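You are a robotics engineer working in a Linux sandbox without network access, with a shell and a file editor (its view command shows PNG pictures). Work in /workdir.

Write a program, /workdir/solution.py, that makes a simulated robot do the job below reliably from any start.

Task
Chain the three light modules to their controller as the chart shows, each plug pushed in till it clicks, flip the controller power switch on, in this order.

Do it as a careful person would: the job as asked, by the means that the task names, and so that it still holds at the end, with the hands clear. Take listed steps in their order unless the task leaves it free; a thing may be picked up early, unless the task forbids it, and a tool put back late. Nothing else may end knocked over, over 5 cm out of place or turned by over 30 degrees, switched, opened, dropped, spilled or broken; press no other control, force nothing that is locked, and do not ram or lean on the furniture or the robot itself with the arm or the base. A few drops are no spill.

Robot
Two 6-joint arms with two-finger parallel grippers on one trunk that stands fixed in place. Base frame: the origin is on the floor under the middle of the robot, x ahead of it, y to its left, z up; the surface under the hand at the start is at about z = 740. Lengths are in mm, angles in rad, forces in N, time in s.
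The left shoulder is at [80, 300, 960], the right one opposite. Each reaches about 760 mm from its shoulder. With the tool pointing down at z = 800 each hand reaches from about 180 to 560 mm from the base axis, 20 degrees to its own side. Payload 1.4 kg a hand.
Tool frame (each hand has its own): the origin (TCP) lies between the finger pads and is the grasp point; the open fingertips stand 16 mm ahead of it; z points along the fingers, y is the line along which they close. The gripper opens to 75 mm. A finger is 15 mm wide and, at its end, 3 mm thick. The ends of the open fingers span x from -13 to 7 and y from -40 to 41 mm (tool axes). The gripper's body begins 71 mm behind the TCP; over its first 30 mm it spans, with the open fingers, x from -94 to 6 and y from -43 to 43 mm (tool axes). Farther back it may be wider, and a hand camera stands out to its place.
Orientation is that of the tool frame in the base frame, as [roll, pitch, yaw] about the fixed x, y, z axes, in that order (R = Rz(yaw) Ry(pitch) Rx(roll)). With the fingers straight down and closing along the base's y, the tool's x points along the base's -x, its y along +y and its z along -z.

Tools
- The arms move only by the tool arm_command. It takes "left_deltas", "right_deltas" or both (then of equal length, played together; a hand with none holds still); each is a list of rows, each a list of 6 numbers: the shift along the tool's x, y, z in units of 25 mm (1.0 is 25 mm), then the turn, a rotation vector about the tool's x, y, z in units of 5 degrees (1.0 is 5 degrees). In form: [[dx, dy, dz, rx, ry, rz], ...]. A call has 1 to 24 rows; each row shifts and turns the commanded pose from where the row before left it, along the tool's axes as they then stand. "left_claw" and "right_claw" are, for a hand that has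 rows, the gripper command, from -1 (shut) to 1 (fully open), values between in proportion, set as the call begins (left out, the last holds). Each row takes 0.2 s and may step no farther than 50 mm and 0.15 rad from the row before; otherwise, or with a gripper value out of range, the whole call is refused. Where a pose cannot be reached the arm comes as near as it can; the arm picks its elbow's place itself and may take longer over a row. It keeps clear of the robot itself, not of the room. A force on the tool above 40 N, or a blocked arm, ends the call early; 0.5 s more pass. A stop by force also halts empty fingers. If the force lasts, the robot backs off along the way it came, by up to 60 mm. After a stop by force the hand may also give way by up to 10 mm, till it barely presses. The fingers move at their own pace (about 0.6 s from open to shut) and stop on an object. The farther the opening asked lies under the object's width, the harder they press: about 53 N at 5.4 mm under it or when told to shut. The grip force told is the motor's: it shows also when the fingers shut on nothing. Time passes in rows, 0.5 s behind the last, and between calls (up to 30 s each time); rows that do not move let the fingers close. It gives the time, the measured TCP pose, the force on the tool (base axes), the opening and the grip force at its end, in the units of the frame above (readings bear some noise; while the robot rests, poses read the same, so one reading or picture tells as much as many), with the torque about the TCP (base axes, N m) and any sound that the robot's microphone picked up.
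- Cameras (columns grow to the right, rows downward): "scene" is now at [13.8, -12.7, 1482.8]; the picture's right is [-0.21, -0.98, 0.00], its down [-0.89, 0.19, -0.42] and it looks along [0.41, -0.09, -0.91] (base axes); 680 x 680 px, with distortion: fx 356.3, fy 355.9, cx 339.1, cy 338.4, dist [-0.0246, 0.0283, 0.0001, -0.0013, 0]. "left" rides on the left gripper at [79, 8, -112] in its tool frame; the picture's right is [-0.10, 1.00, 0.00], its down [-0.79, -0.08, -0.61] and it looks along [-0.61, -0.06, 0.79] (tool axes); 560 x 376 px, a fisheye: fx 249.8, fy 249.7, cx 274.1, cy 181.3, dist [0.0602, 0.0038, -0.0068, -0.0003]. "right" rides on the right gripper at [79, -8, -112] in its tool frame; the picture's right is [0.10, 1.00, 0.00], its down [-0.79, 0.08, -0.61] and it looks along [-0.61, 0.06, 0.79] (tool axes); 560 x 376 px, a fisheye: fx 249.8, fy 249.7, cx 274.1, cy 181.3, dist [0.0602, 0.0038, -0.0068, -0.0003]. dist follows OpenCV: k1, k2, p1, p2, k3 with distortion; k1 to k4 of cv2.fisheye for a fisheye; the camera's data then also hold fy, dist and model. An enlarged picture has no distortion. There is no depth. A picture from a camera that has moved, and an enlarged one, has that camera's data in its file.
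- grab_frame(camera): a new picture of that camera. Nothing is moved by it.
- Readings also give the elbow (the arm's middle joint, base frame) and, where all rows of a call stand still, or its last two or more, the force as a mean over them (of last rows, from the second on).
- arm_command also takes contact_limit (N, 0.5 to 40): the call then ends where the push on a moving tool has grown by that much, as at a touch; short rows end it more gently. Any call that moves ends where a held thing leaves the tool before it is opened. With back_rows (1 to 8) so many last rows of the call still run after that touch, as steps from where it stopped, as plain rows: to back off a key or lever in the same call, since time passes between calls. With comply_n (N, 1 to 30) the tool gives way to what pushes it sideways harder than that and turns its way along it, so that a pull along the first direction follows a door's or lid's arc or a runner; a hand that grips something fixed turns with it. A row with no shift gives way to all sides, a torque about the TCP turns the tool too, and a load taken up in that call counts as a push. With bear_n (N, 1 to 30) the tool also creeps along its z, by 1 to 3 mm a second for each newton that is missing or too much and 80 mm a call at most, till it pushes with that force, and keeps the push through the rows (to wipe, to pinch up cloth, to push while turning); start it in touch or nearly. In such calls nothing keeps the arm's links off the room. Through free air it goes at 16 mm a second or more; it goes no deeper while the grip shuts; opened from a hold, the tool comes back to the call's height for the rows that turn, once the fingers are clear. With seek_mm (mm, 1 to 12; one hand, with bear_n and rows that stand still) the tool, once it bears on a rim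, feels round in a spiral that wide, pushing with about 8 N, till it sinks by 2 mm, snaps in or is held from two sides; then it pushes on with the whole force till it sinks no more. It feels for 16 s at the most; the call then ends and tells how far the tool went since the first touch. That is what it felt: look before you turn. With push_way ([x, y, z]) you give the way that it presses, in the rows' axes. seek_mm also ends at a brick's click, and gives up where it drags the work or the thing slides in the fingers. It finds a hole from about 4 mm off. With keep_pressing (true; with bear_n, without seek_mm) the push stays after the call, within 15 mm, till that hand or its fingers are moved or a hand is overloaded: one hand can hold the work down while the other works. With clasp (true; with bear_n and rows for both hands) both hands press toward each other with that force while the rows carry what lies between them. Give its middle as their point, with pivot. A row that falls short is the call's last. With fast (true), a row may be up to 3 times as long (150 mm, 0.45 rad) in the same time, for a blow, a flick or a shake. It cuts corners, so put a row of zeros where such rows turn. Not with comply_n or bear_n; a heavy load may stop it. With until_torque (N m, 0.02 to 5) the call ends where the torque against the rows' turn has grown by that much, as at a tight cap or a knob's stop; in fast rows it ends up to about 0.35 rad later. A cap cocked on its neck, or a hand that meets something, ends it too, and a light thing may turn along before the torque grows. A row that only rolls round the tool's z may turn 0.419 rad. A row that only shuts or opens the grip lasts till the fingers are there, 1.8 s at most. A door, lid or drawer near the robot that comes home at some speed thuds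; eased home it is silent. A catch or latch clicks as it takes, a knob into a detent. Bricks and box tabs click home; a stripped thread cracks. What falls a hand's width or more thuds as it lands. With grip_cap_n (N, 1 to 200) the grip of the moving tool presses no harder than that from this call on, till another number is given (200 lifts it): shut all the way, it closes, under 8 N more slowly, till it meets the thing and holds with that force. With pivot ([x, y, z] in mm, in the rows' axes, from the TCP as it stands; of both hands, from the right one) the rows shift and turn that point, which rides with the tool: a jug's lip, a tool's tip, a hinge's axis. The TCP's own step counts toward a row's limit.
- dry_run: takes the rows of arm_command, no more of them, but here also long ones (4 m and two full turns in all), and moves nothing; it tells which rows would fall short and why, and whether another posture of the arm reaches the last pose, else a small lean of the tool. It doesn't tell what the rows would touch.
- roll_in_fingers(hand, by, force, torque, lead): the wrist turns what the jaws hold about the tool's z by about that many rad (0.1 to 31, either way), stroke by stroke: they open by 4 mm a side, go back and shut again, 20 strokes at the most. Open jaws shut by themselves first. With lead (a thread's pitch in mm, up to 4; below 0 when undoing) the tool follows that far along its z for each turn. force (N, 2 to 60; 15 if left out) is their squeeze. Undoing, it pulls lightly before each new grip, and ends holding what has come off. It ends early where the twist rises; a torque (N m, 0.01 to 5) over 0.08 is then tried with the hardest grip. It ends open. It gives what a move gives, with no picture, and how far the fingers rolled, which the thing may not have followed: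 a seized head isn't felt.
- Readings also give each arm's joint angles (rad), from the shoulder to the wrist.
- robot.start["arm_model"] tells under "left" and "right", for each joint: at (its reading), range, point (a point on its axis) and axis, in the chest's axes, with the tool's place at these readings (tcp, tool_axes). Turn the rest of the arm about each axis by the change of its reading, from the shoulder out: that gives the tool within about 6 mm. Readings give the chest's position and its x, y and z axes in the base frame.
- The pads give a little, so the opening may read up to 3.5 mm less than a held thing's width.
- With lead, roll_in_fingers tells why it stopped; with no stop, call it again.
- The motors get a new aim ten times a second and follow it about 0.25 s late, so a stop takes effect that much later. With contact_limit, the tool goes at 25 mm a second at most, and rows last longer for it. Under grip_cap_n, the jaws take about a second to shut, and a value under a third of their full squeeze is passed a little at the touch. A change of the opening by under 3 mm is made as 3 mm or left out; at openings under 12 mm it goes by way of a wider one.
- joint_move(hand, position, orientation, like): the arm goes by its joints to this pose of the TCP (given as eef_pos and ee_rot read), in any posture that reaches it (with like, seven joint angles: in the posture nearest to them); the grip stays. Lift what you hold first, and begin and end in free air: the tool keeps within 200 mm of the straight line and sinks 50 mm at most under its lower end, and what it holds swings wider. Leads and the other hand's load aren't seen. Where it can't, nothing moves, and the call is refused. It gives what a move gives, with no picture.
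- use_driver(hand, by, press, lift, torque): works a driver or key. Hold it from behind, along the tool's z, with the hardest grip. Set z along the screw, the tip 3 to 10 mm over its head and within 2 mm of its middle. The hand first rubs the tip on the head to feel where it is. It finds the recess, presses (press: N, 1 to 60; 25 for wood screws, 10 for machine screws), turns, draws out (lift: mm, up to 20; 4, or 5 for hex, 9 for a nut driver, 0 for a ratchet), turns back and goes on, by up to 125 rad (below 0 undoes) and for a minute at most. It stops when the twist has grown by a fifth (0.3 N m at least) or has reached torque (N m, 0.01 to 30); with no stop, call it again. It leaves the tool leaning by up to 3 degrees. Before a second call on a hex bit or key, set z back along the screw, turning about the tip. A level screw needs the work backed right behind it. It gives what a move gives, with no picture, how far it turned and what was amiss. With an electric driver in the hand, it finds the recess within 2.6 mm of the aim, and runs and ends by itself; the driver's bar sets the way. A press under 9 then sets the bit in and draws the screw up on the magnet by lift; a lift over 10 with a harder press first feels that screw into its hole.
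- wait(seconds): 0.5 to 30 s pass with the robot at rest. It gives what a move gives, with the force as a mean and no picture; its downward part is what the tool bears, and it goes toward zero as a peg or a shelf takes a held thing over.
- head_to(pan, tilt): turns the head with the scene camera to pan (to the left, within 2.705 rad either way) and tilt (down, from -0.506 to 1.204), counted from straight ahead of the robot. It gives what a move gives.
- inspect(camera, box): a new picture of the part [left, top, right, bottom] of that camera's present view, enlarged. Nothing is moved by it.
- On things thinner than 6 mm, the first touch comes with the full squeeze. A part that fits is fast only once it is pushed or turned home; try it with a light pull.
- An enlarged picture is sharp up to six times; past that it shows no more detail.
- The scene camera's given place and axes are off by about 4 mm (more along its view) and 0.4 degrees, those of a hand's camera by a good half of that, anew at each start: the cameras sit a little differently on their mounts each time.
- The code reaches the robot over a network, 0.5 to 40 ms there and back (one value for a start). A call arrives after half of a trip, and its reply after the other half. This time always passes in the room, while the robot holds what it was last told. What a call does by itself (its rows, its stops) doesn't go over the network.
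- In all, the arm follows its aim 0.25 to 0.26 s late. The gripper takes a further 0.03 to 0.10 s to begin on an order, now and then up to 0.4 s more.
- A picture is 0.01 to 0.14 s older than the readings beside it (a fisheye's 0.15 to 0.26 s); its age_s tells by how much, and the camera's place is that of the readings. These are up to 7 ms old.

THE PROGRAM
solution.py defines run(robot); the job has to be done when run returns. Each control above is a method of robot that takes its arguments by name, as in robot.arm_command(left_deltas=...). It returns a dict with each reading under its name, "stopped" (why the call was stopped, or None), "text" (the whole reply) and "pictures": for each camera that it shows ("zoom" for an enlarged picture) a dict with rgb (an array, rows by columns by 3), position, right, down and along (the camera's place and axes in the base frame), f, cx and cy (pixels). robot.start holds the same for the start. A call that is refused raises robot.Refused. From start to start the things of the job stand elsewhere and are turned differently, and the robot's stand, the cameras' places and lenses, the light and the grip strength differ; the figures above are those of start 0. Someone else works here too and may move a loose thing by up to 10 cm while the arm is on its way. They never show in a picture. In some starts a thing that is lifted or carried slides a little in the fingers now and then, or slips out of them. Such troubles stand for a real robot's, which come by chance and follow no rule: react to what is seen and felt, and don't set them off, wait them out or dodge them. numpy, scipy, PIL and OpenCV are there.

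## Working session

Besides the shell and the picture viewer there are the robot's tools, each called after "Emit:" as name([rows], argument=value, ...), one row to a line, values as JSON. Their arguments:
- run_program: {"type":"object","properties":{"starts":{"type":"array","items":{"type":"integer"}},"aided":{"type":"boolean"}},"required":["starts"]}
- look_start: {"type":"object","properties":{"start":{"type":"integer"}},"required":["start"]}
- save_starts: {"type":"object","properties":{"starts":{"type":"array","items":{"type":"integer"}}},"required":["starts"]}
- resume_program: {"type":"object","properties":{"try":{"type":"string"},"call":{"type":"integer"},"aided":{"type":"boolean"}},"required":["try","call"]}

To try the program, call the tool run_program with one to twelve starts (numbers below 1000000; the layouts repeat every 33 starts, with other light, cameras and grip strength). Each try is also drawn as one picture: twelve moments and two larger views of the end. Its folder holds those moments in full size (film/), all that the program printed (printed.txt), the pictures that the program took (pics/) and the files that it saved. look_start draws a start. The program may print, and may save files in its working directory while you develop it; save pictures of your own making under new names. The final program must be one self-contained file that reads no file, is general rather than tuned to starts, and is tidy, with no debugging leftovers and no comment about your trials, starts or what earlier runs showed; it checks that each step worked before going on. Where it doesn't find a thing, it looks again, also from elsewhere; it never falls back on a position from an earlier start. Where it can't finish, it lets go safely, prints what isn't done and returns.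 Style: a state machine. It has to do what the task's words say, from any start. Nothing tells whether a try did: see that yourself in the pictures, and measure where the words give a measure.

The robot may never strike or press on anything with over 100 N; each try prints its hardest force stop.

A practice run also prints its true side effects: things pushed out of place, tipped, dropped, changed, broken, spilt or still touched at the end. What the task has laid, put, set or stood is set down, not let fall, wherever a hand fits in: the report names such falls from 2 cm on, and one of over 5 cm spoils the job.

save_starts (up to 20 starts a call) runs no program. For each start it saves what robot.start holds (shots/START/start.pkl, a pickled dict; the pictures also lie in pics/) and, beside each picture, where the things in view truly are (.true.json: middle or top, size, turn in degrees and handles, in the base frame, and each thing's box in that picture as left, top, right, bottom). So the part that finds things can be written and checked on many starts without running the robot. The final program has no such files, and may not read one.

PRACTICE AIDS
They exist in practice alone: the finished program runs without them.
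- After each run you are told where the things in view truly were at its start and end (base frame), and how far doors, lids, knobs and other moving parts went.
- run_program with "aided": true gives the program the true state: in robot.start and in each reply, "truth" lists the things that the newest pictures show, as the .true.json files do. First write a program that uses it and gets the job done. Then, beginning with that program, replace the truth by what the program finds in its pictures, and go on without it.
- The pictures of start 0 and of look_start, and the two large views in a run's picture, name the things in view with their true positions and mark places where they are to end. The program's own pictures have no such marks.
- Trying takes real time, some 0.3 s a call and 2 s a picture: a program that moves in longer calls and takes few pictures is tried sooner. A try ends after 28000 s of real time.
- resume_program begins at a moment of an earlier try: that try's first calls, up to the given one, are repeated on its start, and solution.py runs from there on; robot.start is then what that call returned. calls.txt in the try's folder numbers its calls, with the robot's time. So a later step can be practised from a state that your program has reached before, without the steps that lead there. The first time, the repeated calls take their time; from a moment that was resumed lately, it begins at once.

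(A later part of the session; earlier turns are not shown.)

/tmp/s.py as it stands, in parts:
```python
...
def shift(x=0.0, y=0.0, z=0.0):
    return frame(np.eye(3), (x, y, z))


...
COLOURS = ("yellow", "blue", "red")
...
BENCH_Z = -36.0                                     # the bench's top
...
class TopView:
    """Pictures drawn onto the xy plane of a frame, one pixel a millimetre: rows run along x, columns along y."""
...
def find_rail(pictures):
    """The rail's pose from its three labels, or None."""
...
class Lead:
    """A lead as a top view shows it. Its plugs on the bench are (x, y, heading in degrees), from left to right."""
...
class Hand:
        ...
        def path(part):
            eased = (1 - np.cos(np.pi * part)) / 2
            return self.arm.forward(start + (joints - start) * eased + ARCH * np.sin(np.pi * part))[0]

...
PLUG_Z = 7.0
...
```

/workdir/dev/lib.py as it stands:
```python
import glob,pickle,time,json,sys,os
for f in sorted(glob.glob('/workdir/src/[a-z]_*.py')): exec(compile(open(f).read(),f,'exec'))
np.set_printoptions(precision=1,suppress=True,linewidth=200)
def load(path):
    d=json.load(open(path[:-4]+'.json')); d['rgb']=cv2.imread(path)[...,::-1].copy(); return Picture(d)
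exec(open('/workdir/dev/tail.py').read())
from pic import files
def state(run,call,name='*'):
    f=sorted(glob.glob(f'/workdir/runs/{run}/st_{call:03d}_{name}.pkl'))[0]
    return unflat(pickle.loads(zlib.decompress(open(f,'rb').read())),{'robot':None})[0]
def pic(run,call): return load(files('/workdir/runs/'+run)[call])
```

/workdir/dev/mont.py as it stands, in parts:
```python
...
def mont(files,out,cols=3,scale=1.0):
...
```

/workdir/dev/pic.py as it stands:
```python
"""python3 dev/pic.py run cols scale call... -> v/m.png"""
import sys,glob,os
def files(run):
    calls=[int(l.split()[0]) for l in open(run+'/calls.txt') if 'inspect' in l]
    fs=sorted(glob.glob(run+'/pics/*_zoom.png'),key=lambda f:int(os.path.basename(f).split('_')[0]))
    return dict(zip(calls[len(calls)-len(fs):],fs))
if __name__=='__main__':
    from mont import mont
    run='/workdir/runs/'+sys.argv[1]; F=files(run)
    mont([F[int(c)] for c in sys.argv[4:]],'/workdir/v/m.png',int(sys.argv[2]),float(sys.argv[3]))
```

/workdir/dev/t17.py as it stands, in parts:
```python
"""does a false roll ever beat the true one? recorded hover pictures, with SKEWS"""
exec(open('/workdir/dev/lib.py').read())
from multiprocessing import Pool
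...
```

View /workdir/runs/044_start335/film.png

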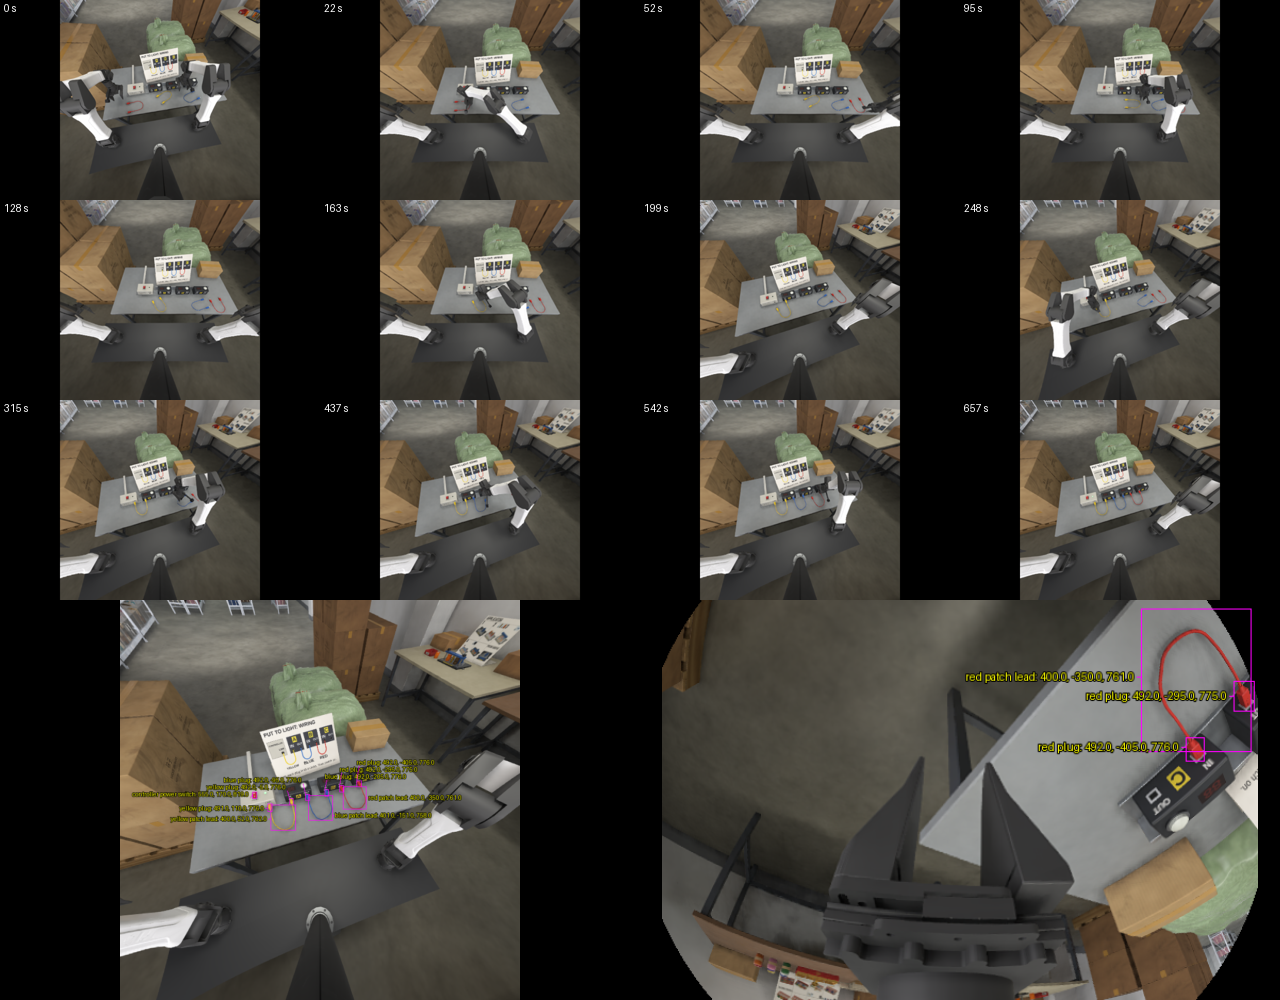

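```bash
cd /workdir && sed -n 48,62p runs/044_start335/printed.txt | cut -c1-190; echo; grep -c "blocked" runs/04[0124]_*/printed.txt | grep -v ":0"; grep -h -B4 "blocked" runs/04[02]_*/printed.txt | cut -c1-170 | head -80
```

```text
   tip [ 2.2 -0.7  0.  -0.3  1.7  0.4] 0.99 0.79 H  | #157 op15.0 stopped in row 9 (right hand): the arm was blocked; the 
   tip [ 9.7 -0.   0.3  1.1 -0.7  0.8] 0.99 0.84 H [-8.4 -1.1 11.3  1.2 -0.1] | #160 op15.0 stopped in row 10 (right hand): the arm was blocked; th 
   tip [13.2 -0.2  0.1  1.8  0.3  0.5] 1.00 0.83 H [-8.4 -1.1 11.1  0.9 -0.7] | #163 op15.0 stopped in row 10 (right hand): the arm was blocked; th heard: snap
FORCE relay yellow
SURVEY 166
   [('y', [[-76, -7, 18]]), ('b', [[-65, -575, -74], [-161, -602, -74]]), ('r', [[-83, -661, 10], [-62, -769, 8]])] [-115]
   yellow left at [-116.7  -21.3] draw 0 facing 19 hang 76 lean 0 bank 0 cost 63 -> [-50.   0.] 0
   cord [-8. -4.] 1.0 down [-2.2  0.2 -3.8] tilt 0.00 | #178 op2.5  
   cord gap 0.8 | #180 op2.5  
   cord gap 0.7 | #184 op2.5  
SURVEY 187
   [('y', [[-67, 10, 20]]), ('b', [[-65, -575, -74], [-161, -602, -74]]), ('r', [[-83, -661, 10], [-62, -769, 8]])] [-115]
   yellow left to 0 
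   plug [-6.4 -0.7  6.8 -1.  -1.  -1.7] 0.99 0.91 0.69 0.52 | #196 op33.5  
   miss [2.2 0.8 1.1] 1.0 | #198 op33.5  

runs/040_start238/printed.txt:3
runs/040_start241/printed.txt:4
runs/040_start243/printed.txt:2
runs/040_start245/printed.txt:1
runs/040_start247/printed.txt:3
runs/040_start249/printed.txt:2
runs/040_start251/printed.txt:4
runs/040_start253/printed.txt:6
runs/040_start256/printed.txt:1
runs/041_start231/printed.txt:1
runs/041_start240/printed.txt:1
runs/042_start266/printed.txt:1
runs/042_start269/printed.txt:3
runs/042_start273/printed.txt:3
runs/042_start277/printed.txt:2
runs/042_start279/printed.txt:3
runs/042_start281/printed.txt:2
runs/042_start285/printed.txt:1
runs/042_start295/printed.txt:5
runs/044_start327/printed.txt:2
runs/044_start335/printed.txt:11
   tip [-11.2  -0.4  -0.4   0.2   0.7   0.6] 1.00 0.88 H  | #200 op15.2  
   tip [-3.4  0.2  0.4 -0.2 -0.2  0.2] 0.99 0.87 H  | #203 op15.2  
   tip [ 2.3  0.6  0.  -0.4  0.2 -0. ] 1.00 0.87 H  | #206 op15.2  
   tip [7.1 0.2 0.  0.3 0.8 0.1] 1.00 0.85 H [-9.4  0.5  9.8 -0.2  0. ] | #209 op15.0  
   tip [13.2  0.2 -0.1  0.2 -0.4 -0.2] 0.99 0.84 H [-9.9  1.  10.1 -0.3  0.2] | #212 op15.0 stopped in row 11 (right hand): the arm was blocked; th heard: snap
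--
   tip [-11.3   1.    2.    0.4  -0.1   0.9] 0.99 0.89 H  | #234 op15.2  
   tip [-3.4 -0.4  0.2  0.   0.2  0.1] 1.00 0.87 H  | #237 op15.2  
   tip [ 1.9 -0.5 -1.2  0.3  0.5  0.2] 1.00 0.87 H  | #240 op15.2  
   tip [ 5.7 -0.1  0.1 -0.  -0.1 -0. ] 1.00 0.87 H [-8.9  0.5 10.8  0.3  0.5] | #243 op15.2  
   tip [ 9.1 -0.1 -0.  -0.6 -0.2 -0.3] 1.00 0.89 H [-8.9  0.5 11.   0.3  0.4] | #246 op15.0 stopped in row 10 (right hand): the arm was blocked; th 
--
   plug [-1.6  3.2  6.8 -0.9 -6.2 -8.4] 0.98 0.92 0.41 0.62 | #265 op34.0  
   miss [0.1 0.4 0.1] 0.98 | #267 op34.0  
   tip [ 6.2 -0.4  0.4  0.2 -4.8 -6.3] 0.99 0.84 H [-9.1  0.7 10.5 -0.   0.2] | #270 op15.2  
   tip [ 8.8 -0.2  0.  -0.1 -0.4 -0.8] 1.00 0.85 H [-9.1  0.5 10.6  0.1  0.4] | #273 op15.2  
   tip [13.3 -0.2  0.2 -0.  -1.1 -0.3] 0.99 0.87 H [-9.1  0.3 10.6  0.   0.4] | #276 op15.2 stopped in row 10 (right hand): the arm was blocked; th heard: snap
--
   tip [-4.4  1.2  1.2  0.1  0.2  0.3] 0.99 0.87 H  | #187 op15.0  
   tip [ 3.2  0.4  0.  -0.2  0.3  0.3] 0.99 0.86 H  | #190 op15.0  
   tip [ 9.4  0.1 -0.  -0.3 -0.5 -0.2] 0.99 0.87 H [-4.9 -1.7  9.9 -0.2 -0.3] | #193 op15.0  
   tip [11.6  0.5  0.  -0.1 -1.  -0. ] 0.97 0.86 H [-5.1 -1.4 10.1 -0.3 -0.4] | #196 op15.0  
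   tip [11.3  0.4  0.2 -0.2 -1.2 -0.3] 0.99 0.86 H [-5.3 -1.1 10.4 -0.2 -0.5] | #199 op15.0 stopped in row 10 (right hand): the arm was blocked (ha 
   tip [ 7.9  0.2  0.4  0.4 -0.8  0.1] 0.97 0.85 H [-5.3 -1.7 10.5 -0.1 -1. ] | #202 op15.0 stopped in row 10 (right hand): the arm was blocked (ha 
   tip [10.   0.3  0.8  0.6 -0.6  0.6] 0.99 0.82 H [-5.2 -1.6 10.3 -0.2 -1.2] | #205 op15.0 stopped in row 10 (right hand): the arm was blocked (ha 
--
   tip [-12.6   0.3   2.    0.1   0.5   0.3] 0.99 0.90 H  | #255 op15.0  
   tip [-3.8 -0.5  2.  -0.2 -0.2  0.2] 0.99 0.86 H  | #258 op15.0  
   tip [ 2.8 -0.  -0.  -0.2  0.6  0.3] 1.00 0.88 H  | #261 op15.0  
   tip [ 8.2 -0.6 -0.  -0.  -0.2 -0.2] 0.99 0.83 H [-10.1  -2.    9.6  -0.1  -0. ] | #264 op15.0  
   tip [12.2 -0.   0.  -0.4 -0.6 -0.4] 0.99 0.85 H [-10.1  -1.3   9.7  -0.   -0.1] | #267 op15.0 stopped in row 10 (right hand): the arm was blocked; th heard: snap
--
   tip [-9.6 -1.3  0.6 -0.5  0.1  0.7] 1.00 0.88 H  | #268 op15.2  
   tip [-4.7  0.2  0.4  0.2  0.1 -0.2] 1.00 0.89 H  | #271 op15.2  
   tip [ 2.6 -0.5  0.1  0.3  0.2 -0.2] 1.00 0.88 H  | #274 op15.2  
   tip [ 7.8 -0.1 -0.   0.2  0.3  0.1] 0.99 0.87 H [-9.3 -0.1  9.3  0.2 -0.1] | #277 op15.2  
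   tip [ 9.2 -0.2  0.  -0.2  0.5 -0.2] 0.99 0.87 H [-9.5 -0.3  9.5  0.3 -0. ] | #280 op15.2 stopped in row 10 (right hand): the arm was blocked; th 
   tip [13.3  0.1  0.7 -0.2 -0.6 -0.1] 0.99 0.83 H [-9.7  0.   9.1  0.1 -0.8] | #283 op15.2 stopped in row 9 (right hand): the arm was blocked; the heard: snap
--
   tip [-4.2  0.3 -1.  -0.1  0.2 -0.1] 0.99 0.92 H  | #336 op14.9  
   tip [ 2.7 -0.4 -0.2  0.1  0.7 -0.4] 0.97 0.92 H  | #339 op14.9  
   tip [ 8.2 -0.1 -0.2  0.1 -0.  -0.1] 1.00 0.90 H [-8.3  1.4  9.3  0.2 -0.2] | #342 op14.9  
   tip [ 9.4 -0.  -0.2  0.  -0.4 -0. ] 0.99 0.92 H [-8.3  1.3  9.3  0.2 -0.2] | #345 op14.9  
   tip [13.5 -0.2 -0.2 -0.7 -0.5 -0.1] 0.99 0.91 H [-8.6  1.2  9.4  0.1 -0.2] | #348 op14.9 stopped in row 10 (left hand): the arm was blocked; the heard: snap
--
   tip [-3.8 -1.2 -0.3 -0.1 -0.  -0.3] 0.97 0.89 H  | #373 op15.1  
   tip [ 2.5 -0.4 -0.  -0.1  0.1  0. ] 0.99 0.87 H  | #376 op15.1  
   tip [ 7.2 -0.2  0.   0.   0.4 -0.3] 0.99 0.87 H [-9.2 -0.1 10.5 -0.1 -0.5] | #379 op15.1  
   tip [ 9.  -0.1  0.1 -0.  -0.1 -0.5] 0.99 0.84 H [-9.3  0.1 10.7  0.1 -0.4] | #382 op15.1  
   tip [12.7 -0.1  0.4 -0.2 -0.9 -0.5] 1.00 0.85 H [-9.1  0.4 10.3 -0.  -0.7] | #385 op15.1 stopped in row 10 (right hand): the arm was blocked; th heard: snap
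--
   tip [-10.8   0.5   1.6   0.   -0.1  -0.4] 0.99 0.85 H  | #407 op15.1  
   tip [-3.9 -0.4  1.  -0.2 -0.5  0.2] 0.99 0.85 H  | #410 op15.1  
   tip [ 2.1 -0.6  0.1 -0.3  0.6  0. ] 1.00 0.85 H  | #413 op15.1  
   tip [ 6.7 -0.1 -0.  -0.  -0.   0.5] 1.00 0.86 H [-8.9  0.2 10.5  0.1 -0.4] | #416 op15.1  
   tip [10.2  0.   0.1  0.1 -0.7  0.5] 1.00 0.85 H [-8.7  0.2 10.6 -0.1 -0.3] | #419 op15.1 stopped in row 11 (right hand): the arm was blocked; th 
   tip [12.6 -0.1  0.2  0.7 -0.9  0.4] 0.99 0.84 H [-8.3 -0.1 10.4 -0.  -0.5] | #422 op15.1 stopped in row 10 (right hand): the arm was blocked; th heard: snap
--
   tip [-4.4  0.2 -0.6  0.1 -0.  -0.3] 1.00 0.79 H  | #308 op15.2  
   tip [ 2.2  0.1  0.1  0.   0.5 -0.2] 1.00 0.85 H  | #311 op15.2  
   tip [ 7.1 -0.1  0.  -0.  -0.  -0.4] 0.99 0.85 H [-7.2 -2.8 10.7  0.3 -0.2] | #314 op15.2  
   tip [ 8.4  0.2 -0.  -0.3  0.  -0.3] 0.99 0.83 H [-7.2 -2.8 10.7  0.3 -0.3] | #317 op15.2  
   tip [ 5.4  0.2  0.3 -0.2  0.4 -0.3] 1.00 0.83 H [-7.  -2.8 10.8  0.3 -0.3] | #320 op15.2 stopped in row 10 (right hand): the arm was blocked; th 
   tip [13.4  0.1  0.2  0.4 -0.5 -0.4] 0.99 0.83 H [-7.4 -2.7 11.1  0.1 -1. ] | #323 op15.2 stopped in row 9 (right hand): the arm was blocked; the heard: snap
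--
   tip [-2.1 -0.3 -0.6  0.2  0.3 -0. ] 1.00 0.87 H  | #116 op15.2  
   tip [ 2.4  0.4  0.1  0.1  0.4 -0.1] 0.97 0.85 H  | #119 op15.2  
   tip [ 8.1 -0.1  0.1  0.2 -0.1 -0. ] 0.99 0.84 H [-8.6  2.5  9.8  1.1  0.5] | #122 op15.2  
   tip [ 9.4 -0.2  0.1  0.3 -0.4 -0.2] 0.97 0.83 H [-8.8  2.5  9.3  1.1  0.4] | #125 op15.2  
   tip [13.  -0.2  0.1  1.  -0.5 -0.1] 0.99 0.83 H [-8.7  2.1  9.7  1.   0.4] | #128 op15.2 stopped in row 10 (right hand): the arm was blocked; th heard: snap
--
   tip [-10.   -2.5   0.2   0.3   0.1  -0.4] 1.00 0.88 H  | #179 op15.2  
   tip [-3.3 -1.3  1.5 -0.1 -0.2 -0.1] 1.00 0.87 H  | #182 op15.2  
   tip [ 2.  -0.4  0.1 -0.1  0.6 -0. ] 1.00 0.88 H  | #185 op15.2  
   tip [ 7.4 -0.3  0.1 -0.3 -0.9 -0.8] 1.00 0.86 H [-8.3  2.3 11.2  0.  -0.4] | #188 op15.2  
   tip [12.8 -0.2  0.2 -0.2 -1.1 -0.5] 0.99 0.85 H [-8.4  3.  10.8 -0.1 -0.5] | #191 op15.2 stopped in row 11 (right hand): the arm was blocked; th heard: snap
--
   tip [-3.9  1.9  2.7 -0.2 -0.3 -0.1] 0.99 0.84 H  | #216 op15.2  
   tip [-5.4 -0.2 -1.4  0.1  0.5 -0.1] 1.00 0.85 H  | #219 op15.2  
   tip [ 3.1 -0.3  0.   0.3  0.4 -0.2] 1.00 0.85 H  | #222 op15.2  
```

```bash
cd /workdir && ./mk final && cp solution.py final_v2.py && grep -n -i "dbg\|truth\|pickle\|open(\|imwrite" solution.py; sed -n 1,45p solution.py
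```

```text
1475 solution.py
"""Chains three light modules to their controller with three patch leads, then switches the controller on.

The head's camera finds the rail, the chart and the leads. A lead is lifted by the middle of its cord and laid
before its sockets. Each of its plugs is then steered in with the hand's camera and pushed till it clicks.
The class Job at the end is the state machine.

Lengths are in mm, angles in rad (degrees where a name says so), forces in N. Poses are 4 x 4 matrices.
Plug frame: origin in the middle of the body, x toward the tip, z toward the latch.
Rail frame: origin in the mouth of the LINE socket, x into the sockets, z up.
"""
import copy
import enum
import itertools
import math
import re

import cv2
import numpy as np
from scipy import ndimage, sparse
from scipy.sparse.csgraph import dijkstra
from scipy.spatial.distance import cdist
from scipy.spatial.transform import Rotation


# ---------------------------------------------------------------- geometry

def rotation(vector):
    return Rotation.from_rotvec(vector).as_matrix()


def rotvec(matrix):
    return Rotation.from_matrix(matrix[:3, :3]).as_rotvec()


def frame(axes, origin=(0, 0, 0)):
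    pose = np.eye(4)
    pose[:3, :3], pose[:3, 3] = axes, origin
    return pose


def shift(x=0.0, y=0.0, z=0.0):
    return frame(np.eye(3), (x, y, z))


def turn(axis, degrees):unused: ['align', 'finish', 'orient', 'pinch', 'push', 'recover', 'release', 'survey', 'switch']
long: []
```

Emit:
run_program(starts=[360,343,345,347,351,361,331,332,334,337,339,341])

```text
start 360: the program ran to its end; ended at 422 s after 319 calls; force stops 0; side effects: none; picture: runs/045_start360/film.png
truly, at the start (base frame, mm): yellow patch lead middle [408.0, -200.0, 743.0]; yellow plug middle [334.0, -123.0, 747.0], turned 16.0 degrees; yellow plug middle [430.0, -96.0, 747.0], turned 16.0 degrees; blue patch lead middle [424.0, -447.0, 743.0]; blue plug middle [425.0, -553.0, 747.0], turned 152.0 degrees; blue plug middle [336.0, -506.0, 747.0], turned 152.0 degrees; red patch lead middle [405.0, 133.0, 743.0]; red plug middle [375.0, 234.0, 747.0], turned -11.0 degrees; red plug middle [473.0, 215.0, 747.0], turned -11.0 degrees; controller power switch middle [555.0, 120.0, 819.0], turned to -7.0 degrees (shut -7.0, open 7.0)
truly, at the end (base frame, mm): yellow patch lead middle [401.0, 2.0, 760.0]; yellow plug middle [492.0, 60.0, 776.0], turned -90.0 degrees; yellow plug middle [492.0, -55.0, 776.0], turned -90.0 degrees; blue patch lead middle [401.0, -200.0, 761.0]; blue plug middle [492.0, -145.0, 776.0], turned -90.0 degrees; blue plug middle [492.0, -255.0, 776.0], turned -90.0 degrees; red patch lead middle [402.0, -403.0, 758.0]; red plug middle [492.0, -345.0, 776.0], turned -90.0 degrees; red plug middle [492.0, -455.0, 776.0], turned -90.0 degrees; controller power switch middle [555.0, 120.0, 819.0], turned to 7.0 degrees (shut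 -7.0, open 7.0)
truly, parts that move: controller power switch turns from -7 (shut) to 7 (open) degrees: -7 at the start, -7 to 7 on the way, 7 at the end

start 343: the program ran to its end; ended at 697 s after 510 calls; force stops 0; side effects: none; picture: runs/045_start343/film.png
truly, at the start (base frame, mm): yellow patch lead middle [329.0, -143.0, 744.0]; yellow plug middle [353.0, -39.0, 747.0], turned -36.0 degrees; yellow plug middle [403.0, -87.0, 747.0], turned -21.0 degrees; blue patch lead middle [358.0, -229.0, 744.0]; blue plug middle [417.0, -321.0, 747.0], turned -175.0 degrees; blue plug middle [315.0, -322.0, 747.0], turned -173.0 degrees; red patch lead middle [413.0, 2.0, 749.0]; red plug middle [364.0, 47.0, 747.0], turned 16.0 degrees; red plug middle [460.0, 74.0, 747.0], turned 16.0 degrees; controller power switch middle [555.0, 170.0, 819.0], turned to -7.0 degrees (shut -7.0, open 7.0)
truly, at the end (base frame, mm): yellow patch lead middle [401.0, 53.0, 760.0]; yellow plug middle [491.0, 110.0, 776.0], turned -90.0 degrees; yellow plug middle [492.0, -5.0, 776.0], turned -90.0 degrees; blue patch lead middle [400.0, -151.0, 761.0]; blue plug middle [492.0, -95.0, 776.0], turned -90.0 degrees; blue plug middle [492.0, -205.0, 776.0], turned -90.0 degrees; red patch lead middle [439.0, -330.0, 779.0]; red plug middle [492.0, -295.0, 776.0], turned -90.0 degrees; red plug middle [492.0, -405.0, 776.0], turned -91.0 degrees; controller power switch middle [555.0, 170.0, 819.0], turned to 7.0 degrees (shut -7.0, open 7.0)
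truly, parts that move: controller power switch turns from -7 (shut) to 7 (open) degrees: -7 at the start, -7 to 7 on the way, 7 at the end
align: the plug did not find its socket
pick: the plug does not lie latch up

start 345: the program ran to its end; ended at 451 s after 340 calls; force stops 0; side effects: none; picture: runs/045_start345/film.png
truly, at the start (base frame, mm): yellow patch lead middle [369.0, -181.0, 744.0]; yellow plug middle [337.0, -80.0, 747.0], turned -10.0 degrees; yellow plug middle [436.0, -98.0, 747.0], turned -11.0 degrees; blue patch lead middle [392.0, -266.0, 744.0]; blue plug middle [427.0, -366.0, 747.0], turned 172.0 degrees; blue plug middle [328.0, -352.0, 747.0], turned 171.0 degrees; red patch lead middle [441.0, 15.0, 743.0]; red plug middle [379.0, 101.0, 747.0], turned 8.0 degrees; red plug middle [478.0, 115.0, 747.0], turned 8.0 degrees; controller power switch middle [555.0, 170.0, 819.0], turned to -7.0 degrees (shut -7.0, open 7.0); wiring chart middle [811.0, -122.0, 873.0], turned -88.0 degrees
truly, at the end (base frame, mm): yellow patch lead middle [402.0, 54.0, 758.0]; yellow plug middle [492.0, 110.0, 776.0], turned -90.0 degrees; yellow plug middle [492.0, -5.0, 776.0], turned -90.0 degrees; blue patch lead middle [401.0, -150.0, 762.0]; blue plug middle [492.0, -95.0, 776.0], turned -90.0 degrees; blue plug middle [492.0, -205.0, 776.0], turned -90.0 degrees; red patch lead middle [401.0, -350.0, 760.0]; red plug middle [492.0, -295.0, 776.0], turned -90.0 degrees; red plug middle [492.0, -405.0, 775.0], turned -90.0 degrees; controller power switch middle [555.0, 170.0, 819.0], turned to 7.0 degrees (shut -7.0, open 7.0)
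truly, parts that move: controller power switch turns from -7 (shut) to 7 (open) degrees: -7 at the start, -7 to 7 on the way, 7 at the end

start 347: the program ran to its end; ended at 554 s after 399 calls; force stops 1, the hardest at 40 N; side effects: none; picture: runs/045_start347/film.png
truly, at the start (base frame, mm): yellow patch lead middle [396.0, -158.0, 745.0]; yellow plug middle [356.0, -61.0, 747.0], turned -8.0 degrees; yellow plug middle [458.0, -69.0, 747.0], turned -6.0 degrees; blue patch lead middle [383.0, -196.0, 745.0]; blue plug middle [454.0, -273.0, 747.0], turned -164.0 degrees; blue plug middle [369.0, -298.0, 747.0], turned -159.0 degrees; red patch lead middle [367.0, 29.0, 743.0]; red plug middle [324.0, 126.0, 747.0], turned -5.0 degrees; red plug middle [424.0, 118.0, 747.0], turned -5.0 degrees; controller power switch middle [555.0, 220.0, 819.0], turned to -7.0 degrees (shut -7.0, open 7.0); wiring chart middle [817.0, -146.0, 873.0], turned -92.0 degrees
truly, at the end (base frame, mm): yellow patch lead middle [402.0, 106.0, 758.0]; yellow plug middle [492.0, 160.0, 776.0], turned -90.0 degrees; yellow plug middle [492.0, 45.0, 776.0], turned -90.0 degrees; blue patch lead middle [401.0, -102.0, 759.0]; blue plug middle [492.0, -45.0, 775.0], turned -90.0 degrees; blue plug middle [492.0, -155.0, 776.0], turned -90.0 degrees; red patch lead middle [400.0, -299.0, 760.0]; red plug middle [492.0, -245.0, 776.0], turned -91.0 degrees; red plug middle [491.0, -355.0, 776.0], turned -90.0 degrees; controller power switch middle [555.0, 220.0, 819.0], turned to 7.0 degrees (shut -7.0, open 7.0)
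truly, parts that move: controller power switch turns from -7 (shut) to 7 (open) degrees: -7 at the start, -7 to 7 on the way, 7 at the end

start 351: the program ran to its end; ended at 599 s after 417 calls; force stops 1, the hardest at 40 N; side effects: none; picture: runs/045_start351/film.png
truly, at the start (base frame, mm): yellow patch lead middle [476.0, -207.0, 745.0]; yellow plug middle [447.0, -114.0, 748.0], turned -14.0 degrees; yellow plug middle [527.0, -114.0, 747.0], turned -2.0 degrees; blue patch lead middle [392.0, -251.0, 744.0]; blue plug middle [445.0, -328.0, 748.0], turned -180.0 degrees; blue plug middle [379.0, -355.0, 747.0], turned -158.0 degrees; red patch lead middle [445.0, 0.0, 743.0]; red plug middle [417.0, 103.0, 747.0], turned -13.0 degrees; red plug middle [515.0, 80.0, 747.0], turned -13.0 degrees; controller power switch middle [605.0, 170.0, 819.0], turned to -7.0 degrees (shut -7.0, open 7.0)
truly, at the end (base frame, mm): yellow patch lead middle [451.0, 53.0, 760.0]; yellow plug middle [542.0, 110.0, 776.0], turned -90.0 degrees; yellow plug middle [542.0, -5.0, 775.0], turned -89.0 degrees; blue patch lead middle [451.0, -150.0, 761.0]; blue plug middle [542.0, -95.0, 776.0], turned -90.0 degrees; blue plug middle [542.0, -205.0, 776.0], turned -90.0 degrees; red patch lead middle [451.0, -350.0, 761.0]; red plug middle [542.0, -295.0, 776.0], turned -90.0 degrees; red plug middle [542.0, -405.0, 776.0], turned -90.0 degrees; controller power switch middle [605.0, 170.0, 819.0], turned to 7.0 degrees (shut -7.0, open 7.0)
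truly, parts that move: controller power switch turns from -7 (shut) to 7 (open) degrees: -7 at the start, -7 to 7 on the way, 7 at the end
pick: the plug does not lie latch up

start 361: the program ran to its end; ended at 532 s after 374 calls; force stops 0; side effects: none; picture: runs/045_start361/film.png
truly, at the start (base frame, mm): yellow patch lead middle [446.0, -207.0, 744.0]; yellow plug middle [379.0, -125.0, 748.0], turned 11.0 degrees; yellow plug middle [478.0, -105.0, 747.0], turned 10.0 degrees; blue patch lead middle [426.0, -216.0, 744.0]; blue plug middle [482.0, -307.0, 748.0], turned -176.0 degrees; blue plug middle [382.0, -312.0, 747.0], turned -176.0 degrees; red patch lead middle [463.0, 145.0, 743.0]; red plug middle [421.0, 243.0, 747.0], turned -5.0 degrees; red plug middle [521.0, 234.0, 747.0], turned -5.0 degrees; controller power switch middle [605.0, 170.0, 819.0], turned to -7.0 degrees (shut -7.0, open 7.0)
truly, at the end (base frame, mm): yellow patch lead middle [452.0, 56.0, 758.0]; yellow plug middle [542.0, 110.0, 776.0], turned -90.0 degrees; yellow plug middle [542.0, -5.0, 776.0], turned -91.0 degrees; blue patch lead middle [451.0, -150.0, 761.0]; blue plug middle [542.0, -95.0, 776.0], turned -91.0 degrees; blue plug middle [542.0, -205.0, 776.0], turned -90.0 degrees; red patch lead middle [450.0, -350.0, 761.0]; red plug middle [542.0, -295.0, 776.0], turned -90.0 degrees; red plug middle [542.0, -405.0, 776.0], turned -90.0 degrees; controller power switch middle [605.0, 170.0, 819.0], turned to 7.0 degrees (shut -7.0, open 7.0)
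truly, parts that move: controller power switch turns from -7 (shut) to 7 (open) degrees: -7 at the start, -7 to 7 on the way, 7 at the end

start 331: the program ran to its end; ended at 492 s after 361 calls; force stops 0; side effects: none; picture: runs/045_start331/film.png
truly, at the start (base frame, mm): yellow patch lead middle [432.0, 27.0, 743.0]; yellow plug middle [371.0, 114.0, 747.0], turned 7.0 degrees; yellow plug middle [470.0, 126.0, 747.0], turned 7.0 degrees; blue patch lead middle [350.0, -194.0, 743.0]; blue plug middle [439.0, -253.0, 747.0], turned -152.0 degrees; blue plug middle [351.0, -300.0, 747.0], turned -152.0 degrees; red patch lead middle [340.0, 209.0, 743.0]; red plug middle [327.0, 314.0, 747.0], turned -21.0 degrees; red plug middle [421.0, 278.0, 747.0], turned -21.0 degrees; controller power switch middle [555.0, 320.0, 819.0], turned to -7.0 degrees (shut -7.0, open 7.0); wiring chart middle [782.0, -86.0, 873.0], turned -83.0 degrees
truly, at the end (base frame, mm): yellow patch lead middle [401.0, 203.0, 760.0]; yellow plug middle [492.0, 260.0, 775.0], turned -90.0 degrees; yellow plug middle [492.0, 145.0, 776.0], turned -90.0 degrees; blue patch lead middle [401.0, 0.0, 760.0]; blue plug middle [492.0, 55.0, 776.0], turned -90.0 degrees; blue plug middle [492.0, -55.0, 775.0], turned -90.0 degrees; red patch lead middle [401.0, -202.0, 758.0]; red plug middle [492.0, -145.0, 776.0], turned -90.0 degrees; red plug middle [492.0, -255.0, 776.0], turned -90.0 degrees; controller power switch middle [555.0, 320.0, 819.0], turned to 7.0 degrees (shut -7.0, open 7.0)
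truly, parts that move: controller power switch turns from -7 (shut) to 7 (open) degrees: -7 at the start, -7 to 7 on the way, 7 at the end

start 332: the program ran to its end; ended at 491 s after 362 calls; force stops 1, the hardest at 40 N; side effects: none; picture: runs/045_start332/film.png
truly, at the start (base frame, mm): yellow patch lead middle [373.0, -218.0, 743.0]; yellow plug middle [346.0, -113.0, 747.0], turned -13.0 degrees; yellow plug middle [445.0, -140.0, 747.0], turned -14.0 degrees; blue patch lead middle [404.0, -253.0, 746.0]; blue plug middle [454.0, -352.0, 747.0], turned 179.0 degrees; blue plug middle [336.0, -339.0, 747.0], turned 170.0 degrees; red patch lead middle [394.0, 57.0, 743.0]; red plug middle [339.0, 148.0, 747.0], turned 3.0 degrees; red plug middle [439.0, 153.0, 747.0], turned 3.0 degrees; controller power switch middle [555.0, 170.0, 819.0], turned to -7.0 degrees (shut -7.0, open 7.0); wiring chart middle [788.0, -101.0, 873.0], turned -95.0 degrees
truly, at the end (base frame, mm): yellow patch lead middle [401.0, 52.0, 762.0]; yellow plug middle [492.0, 110.0, 776.0], turned -90.0 degrees; yellow plug middle [492.0, -5.0, 776.0], turned -89.0 degrees; blue patch lead middle [401.0, -151.0, 759.0]; blue plug middle [492.0, -95.0, 775.0], turned -89.0 degrees; blue plug middle [492.0, -205.0, 776.0], turned -90.0 degrees; red patch lead middle [401.0, -350.0, 761.0]; red plug middle [492.0, -295.0, 776.0], turned -90.0 degrees; red plug middle [492.0, -405.0, 776.0], turned -90.0 degrees; controller power switch middle [555.0, 170.0, 819.0], turned to 7.0 degrees (shut -7.0, open 7.0)
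truly, parts that move: controller power switch turns from -7 (shut) to 7 (open) degrees: -7 at the start, -7 to 7 on the way, 7 at the end

start 334: the program ran to its end; ended at 554 s after 403 calls; force stops 1, the hardest at 40 N; side effects: none; picture: runs/045_start334/film.png
truly, at the start (base frame, mm): yellow patch lead middle [413.0, -222.0, 743.0]; yellow plug middle [340.0, -145.0, 747.0], turned 14.0 degrees; yellow plug middle [437.0, -119.0, 747.0], turned 16.0 degrees; blue patch lead middle [450.0, -324.0, 743.0]; blue plug middle [468.0, -428.0, 747.0], turned 162.0 degrees; blue plug middle [373.0, -398.0, 747.0], turned 162.0 degrees; red patch lead middle [430.0, 52.0, 743.0]; red plug middle [333.0, 96.0, 747.0], turned 37.0 degrees; red plug middle [413.0, 157.0, 747.0], turned 37.0 degrees; controller power switch middle [555.0, 120.0, 819.0], turned to -7.0 degrees (shut -7.0, open 7.0); wiring chart middle [818.0, -250.0, 873.0], turned -77.0 degrees
truly, at the end (base frame, mm): yellow patch lead middle [401.0, 2.0, 760.0]; yellow plug middle [492.0, 60.0, 775.0], turned -90.0 degrees; yellow plug middle [491.0, -55.0, 776.0], turned -89.0 degrees; blue patch lead middle [401.0, -200.0, 760.0]; blue plug middle [492.0, -145.0, 776.0], turned -90.0 degrees; blue plug middle [492.0, -255.0, 775.0], turned -90.0 degrees; red patch lead middle [401.0, -400.0, 759.0]; red plug middle [492.0, -345.0, 776.0], turned -90.0 degrees; red plug middle [492.0, -455.0, 775.0], turned -90.0 degrees; controller power switch middle [555.0, 120.0, 819.0], turned to 7.0 degrees (shut -7.0, open 7.0)
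truly, parts that move: controller power switch turns from -7 (shut) to 7 (open) degrees: -7 at the start, -7 to 7 on the way, 7 at the end

start 337: the program ran to its end; ended at 511 s after 373 calls; force stops 2, the hardest at 40 N; side effects: none; picture: runs/045_start337/film.png
truly, at the start (base frame, mm): yellow patch lead middle [359.0, -55.0, 743.0]; yellow plug middle [329.0, 47.0, 747.0], turned -12.0 degrees; yellow plug middle [427.0, 26.0, 747.0], turned -12.0 degrees; blue patch lead middle [419.0, -300.0, 743.0]; blue plug middle [414.0, -406.0, 747.0], turned 150.0 degrees; blue plug middle [328.0, -355.0, 747.0], turned 150.0 degrees; red patch lead middle [449.0, 139.0, 743.0]; red plug middle [367.0, 207.0, 747.0], turned 23.0 degrees; red plug middle [460.0, 245.0, 747.0], turned 23.0 degrees; controller power switch middle [555.0, 220.0, 819.0], turned to -7.0 degrees (shut -7.0, open 7.0); wiring chart middle [786.0, -180.0, 873.0], turned -100.0 degrees
truly, at the end (base frame, mm): yellow patch lead middle [400.0, 103.0, 763.0]; yellow plug middle [492.0, 160.0, 776.0], turned -89.0 degrees; yellow plug middle [492.0, 45.0, 776.0], turned -92.0 degrees; blue patch lead middle [401.0, -100.0, 760.0]; blue plug middle [492.0, -45.0, 776.0], turned -90.0 degrees; blue plug middle [492.0, -155.0, 775.0], turned -90.0 degrees; red patch lead middle [401.0, -299.0, 761.0]; red plug middle [492.0, -245.0, 776.0], turned -90.0 degrees; red plug middle [492.0, -355.0, 776.0], turned -90.0 degrees; controller power switch middle [555.0, 220.0, 819.0], turned to 7.0 degrees (shut -7.0, open 7.0)
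truly, parts that move: controller power switch turns from -7 (shut) to 7 (open) degrees: -7 at the start, -7 to 7 on the way, 7 at the end

start 339: the program ran to its end; ended at 542 s after 396 calls; force stops 1, the hardest at 40 N; side effects: none; picture: runs/045_start339/film.png
truly, at the start (base frame, mm): yellow patch lead middle [380.0, -85.0, 743.0]; yellow plug middle [318.0, 2.0, 747.0], turned 8.0 degrees; yellow plug middle [417.0, 15.0, 747.0], turned 8.0 degrees; blue patch lead middle [458.0, -218.0, 743.0]; blue plug middle [464.0, -327.0, 747.0], turned 152.0 degrees; blue plug middle [376.0, -280.0, 747.0], turned 152.0 degrees; red patch lead middle [419.0, 76.0, 743.0]; red plug middle [376.0, 155.0, 747.0], turned 8.0 degrees; red plug middle [475.0, 170.0, 747.0], turned 8.0 degrees; controller power switch middle [555.0, 220.0, 819.0], turned to -7.0 degrees (shut -7.0, open 7.0)
truly, at the end (base frame, mm): yellow patch lead middle [401.0, 103.0, 760.0]; yellow plug middle [492.0, 160.0, 776.0], turned -90.0 degrees; yellow plug middle [492.0, 45.0, 775.0], turned -90.0 degrees; blue patch lead middle [401.0, -106.0, 760.0]; blue plug middle [492.0, -45.0, 776.0], turned -90.0 degrees; blue plug middle [492.0, -155.0, 775.0], turned -90.0 degrees; red patch lead middle [408.0, -282.0, 762.0]; red plug middle [492.0, -245.0, 776.0], turned -90.0 degrees; red plug middle [492.0, -355.0, 775.0], turned -90.0 degrees; controller power switch middle [555.0, 220.0, 819.0], turned to 7.0 degrees (shut -7.0, open 7.0)
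truly, parts that move: controller power switch turns from -7 (shut) to 7 (open) degrees: -7 at the start, -7 to 7 on the way, 7 at the end

start 341: the program ran to its end; ended at 484 s after 422 calls; force stops 0; side effects: wj red lead a on the floor; wj red lead b on the floor; picture: runs/045_start341/film.png
truly, at the start (base frame, mm): yellow patch lead middle [370.0, -114.0, 743.0]; yellow plug middle [333.0, -15.0, 747.0], turned -7.0 degrees; yellow plug middle [432.0, -27.0, 747.0], turned -7.0 degrees; blue patch lead middle [437.0, -258.0, 743.0]; blue plug middle [448.0, -364.0, 747.0], turned 158.0 degrees; blue plug middle [355.0, -325.0, 747.0], turned 158.0 degrees; red patch lead middle [381.0, 39.0, 743.0]; red plug middle [323.0, 132.0, 747.0], turned -1.0 degrees; red plug middle [423.0, 131.0, 747.0], turned -1.0 degrees; controller power switch middle [555.0, 170.0, 819.0], turned to -7.0 degrees (shut -7.0, open 7.0)
truly, at the end (base frame, mm): yellow patch lead middle [401.0, 52.0, 761.0]; yellow plug middle [492.0, 110.0, 775.0], turned -90.0 degrees; yellow plug middle [492.0, -5.0, 776.0], turned -90.0 degrees; blue patch lead middle [401.0, -151.0, 760.0]; blue plug middle [492.0, -95.0, 776.0], turned -90.0 degrees; blue plug middle [492.0, -205.0, 775.0], turned -90.0 degrees; red patch lead middle [246.0, -290.0, 30.0]; red plug middle [134.0, -351.0, 11.0], turned 25.0 degrees; red plug middle [326.0, -340.0, 9.0], turned 5.0 degrees; controller power switch middle [555.0, 170.0, 819.0], turned to -7.0 degrees (shut -7.0, open 7.0)
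truly, parts that move: controller power switch turns from -7 (shut) to 7 (open) degrees: -7 at the start, -7 to -7 on the way, -7 at the end
survey: no lead can be taken as they lie
survey: no lead can be taken as they lie
survey: no lead can be taken as they lie
survey: no lead can be taken as they lie
survey: no lead can be taken as they lie
survey: no lead can be taken as they lie
survey: no lead can be taken as they lie
survey: no lead can be taken as they lie
survey: no lead can be taken as they lie
survey: no lead can be taken as they lie
survey: no lead can be taken as they lie
survey: no lead can be taken as they lie
Not done: 2 of the red lead's plugs still to be plugged in.
Not done: the controller is not switched on.
```

```bash
cd /workdir; python3 - <<'EOF'
import sys,json,os
sys.path.insert(0,'dev')
from pic import files
F=files('/workdir/runs/045_start341')
out=[]
for c,f in F.items():
    d=json.load(open(f[:-4]+'.json'))
    out.append('%d%s'%(c,'S' if d['position'][2]>1300 else ''))
print(' '.join(out))
EOF
cat dev/top.py; ls runs/045_start341 runs/045_start341/film
```

```text
5S 6S 7S 8S 9S 10S 11S 15 21 25 31S 32S 33S 36 42 45 51S 52S 53S 56 58 62 64 66 70 71 73 74 76 77 79 80 82 83 85 86 92S 93S 94S 97 99 101 105 106 108 109 111 112 114 115 117 118 120 121 126S 127S 128S 131 137 140 145S 146S 147S 150 156 159 166S 167S 168S 171 173 177 179 181 185 186 188 189 191 192 194 195 197 198 200 201 206S 207S 208S 211 213 215 217 221 222 224 225 227 228 230 231 233 234 236 237 242S 243S 244S 247 253 257 263 266 273S 274S 275S 278 284 288 294 298 304 307 313S 314S 315S 318 324 327 332S 333S 334S 337S 338S 339S 340S 341S 342S 345S 346S 347S 348S 349S 350S 353S 354S 355S 356S 357S 358S 361S 362S 363S 364S 365S 366S 369S 370S 371S 372S 373S 374S 377S 378S 379S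 380S 381S 382S 385S 386S 387S 388S 389S 390S 393S 394S 395S 396S 397S 398S 401S 402S 403S 404S 405S 406S 409S 410S 411S 412S 413S 414S 417S 418S 419S 420S 421S 422S
"""python3 dev/top.py RUN i j k.. : survey top views (by index) -> v/m.png"""
import sys,cv2,numpy as np
ims=[]
for a in sys.argv[1:]:
    if '_' in a: im=cv2.imread(f'/workdir/runs/{a}/top.png'); continue
    i=int(a); ims.append(im[i*270:(i+1)*270])
cv2.imwrite('/workdir/v/m.png',np.vstack(ims))
runs/045_start341:
calls.txt
film
film.png
pics
printed.txt
solution.py

runs/045_start341/film:
00_0s.png
01_35s.png
02_61s.png
03_106s.png
04_153s.png
05_193s.png
06_272s.png
07_340s.png
08_464s.png
09_476s.png
10_480s.png
11_484s.png
```

View /workdir/runs/045_start341/film.png

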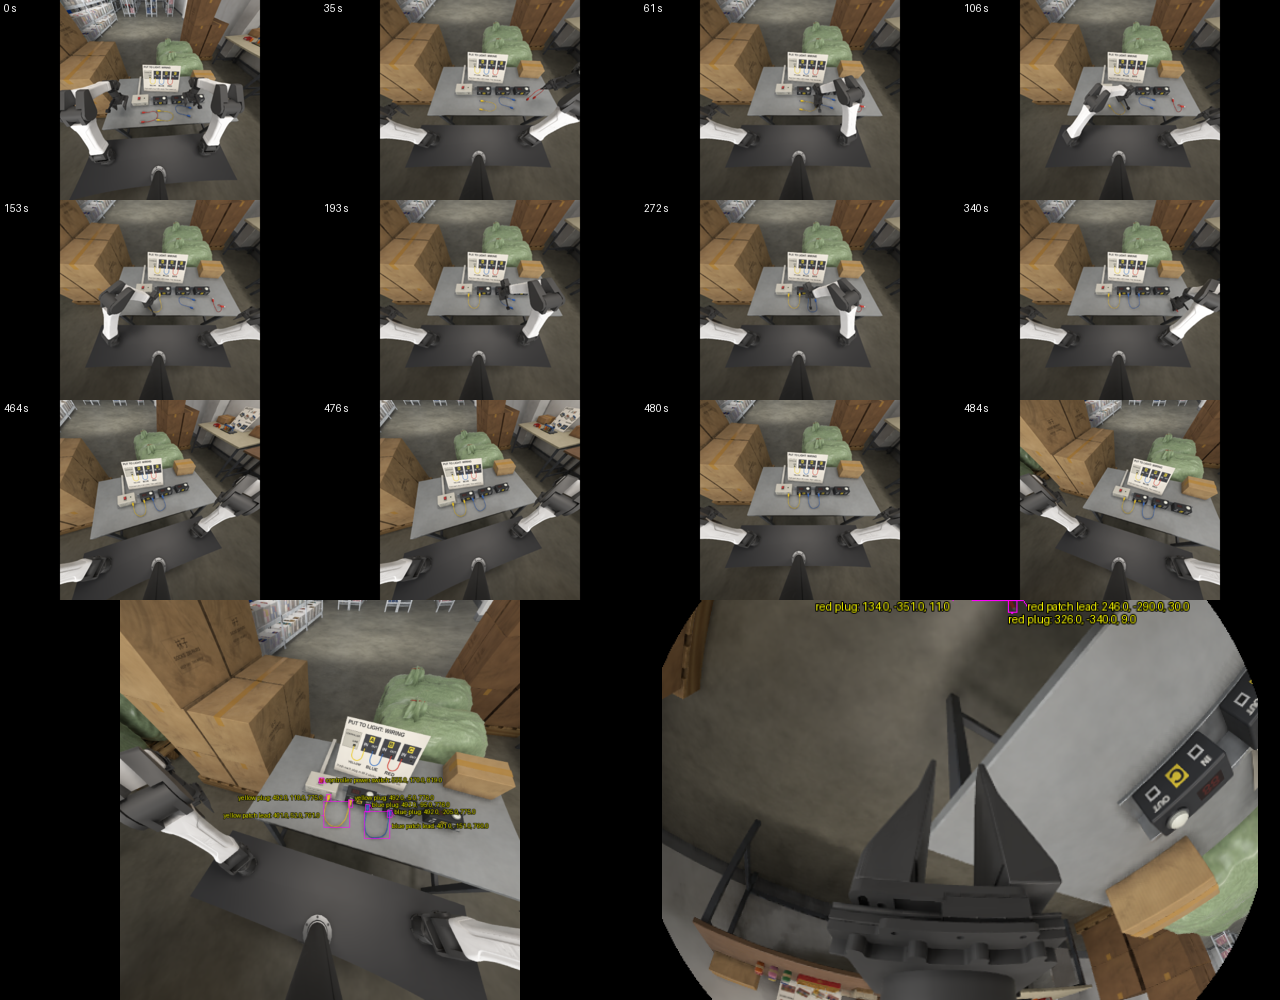

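```bash
cd /workdir/dev && cat > ftop.py <<'EOF'
"""python3 ftop.py RUN y0 y1 scale call.. : top views of a final-build run (first call of each survey) -> v/m.png"""
exec(open('/workdir/dev/lib.py').read())
run=sys.argv[1]; y0,y1,sc=int(sys.argv[2]),int(sys.argv[3]),float(sys.argv[4])
rail=find_rail([pic(run,c) for c in (5,6,7)]); bench=rail@shift(z=BENCH_Z); ims=[]
for c in map(int,sys.argv[5:]):
    P=[pic(run,c+i) for i in range(3)]
    v=TopView(P,bench@shift(z=PLUG_Z),(-270,30),(y0,y1)); im=cv2.resize(v.rgb[::-1,::-1],None,fx=sc,fy=sc,interpolation=cv2.INTER_CUBIC).copy()
    cv2.putText(im,str(c),(5,25),0,.8,(0,0,0),2); ims.append(im)
    v=TopView(P,bench@shift(z=PLUG_Z),(-270,0),(-850,350)); print(c,{k[0]:np.round(Lead(v,k).plugs).astype(int).tolist() for k in COLOURS})
n=max(1,1400//ims[0].shape[1]); ims+=[ims[0]*0]*(-len(ims)%n)
cv2.imwrite('/workdir/v/m.png',np.vstack([np.hstack(ims[i:i+n]) for i in range(0,len(ims),n)])[...,::-1])
EOF
python3 ftop.py 045_start341 -850 -400 1.5 31 242 273 313 332; python3 - <<'EOF'
import sys; sys.path.insert(0,'/workdir/dev')
from pic import files; from mont import mont
F=files('/workdir/runs/045_start341')
mont([F[c] for c in (247,253,257,263,266,278,284,288,294,298,304,307,318,324,327)],'/workdir/v/m2.png',5,0.4)
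EOF
```

```text
31 {'y': [[-168, -129, 78], [-73, -141, 82]], 'b': [[-148, -433, -110], [-56, -470, -112]], 'r': [[-64, -675, -10], [-133, -746, -104]]}
242 {'y': [], 'b': [], 'r': [[-65, -675, -10], [-133, -746, -104]]}
273 {'y': [], 'b': [], 'r': [[-190, -353, 72], [-154, -421, 0]]}
313 {'y': [], 'b': [], 'r': [[-185, -324, 84], [-172, -396, -6]]}
332 {'y': [], 'b': [], 'r': []}
```

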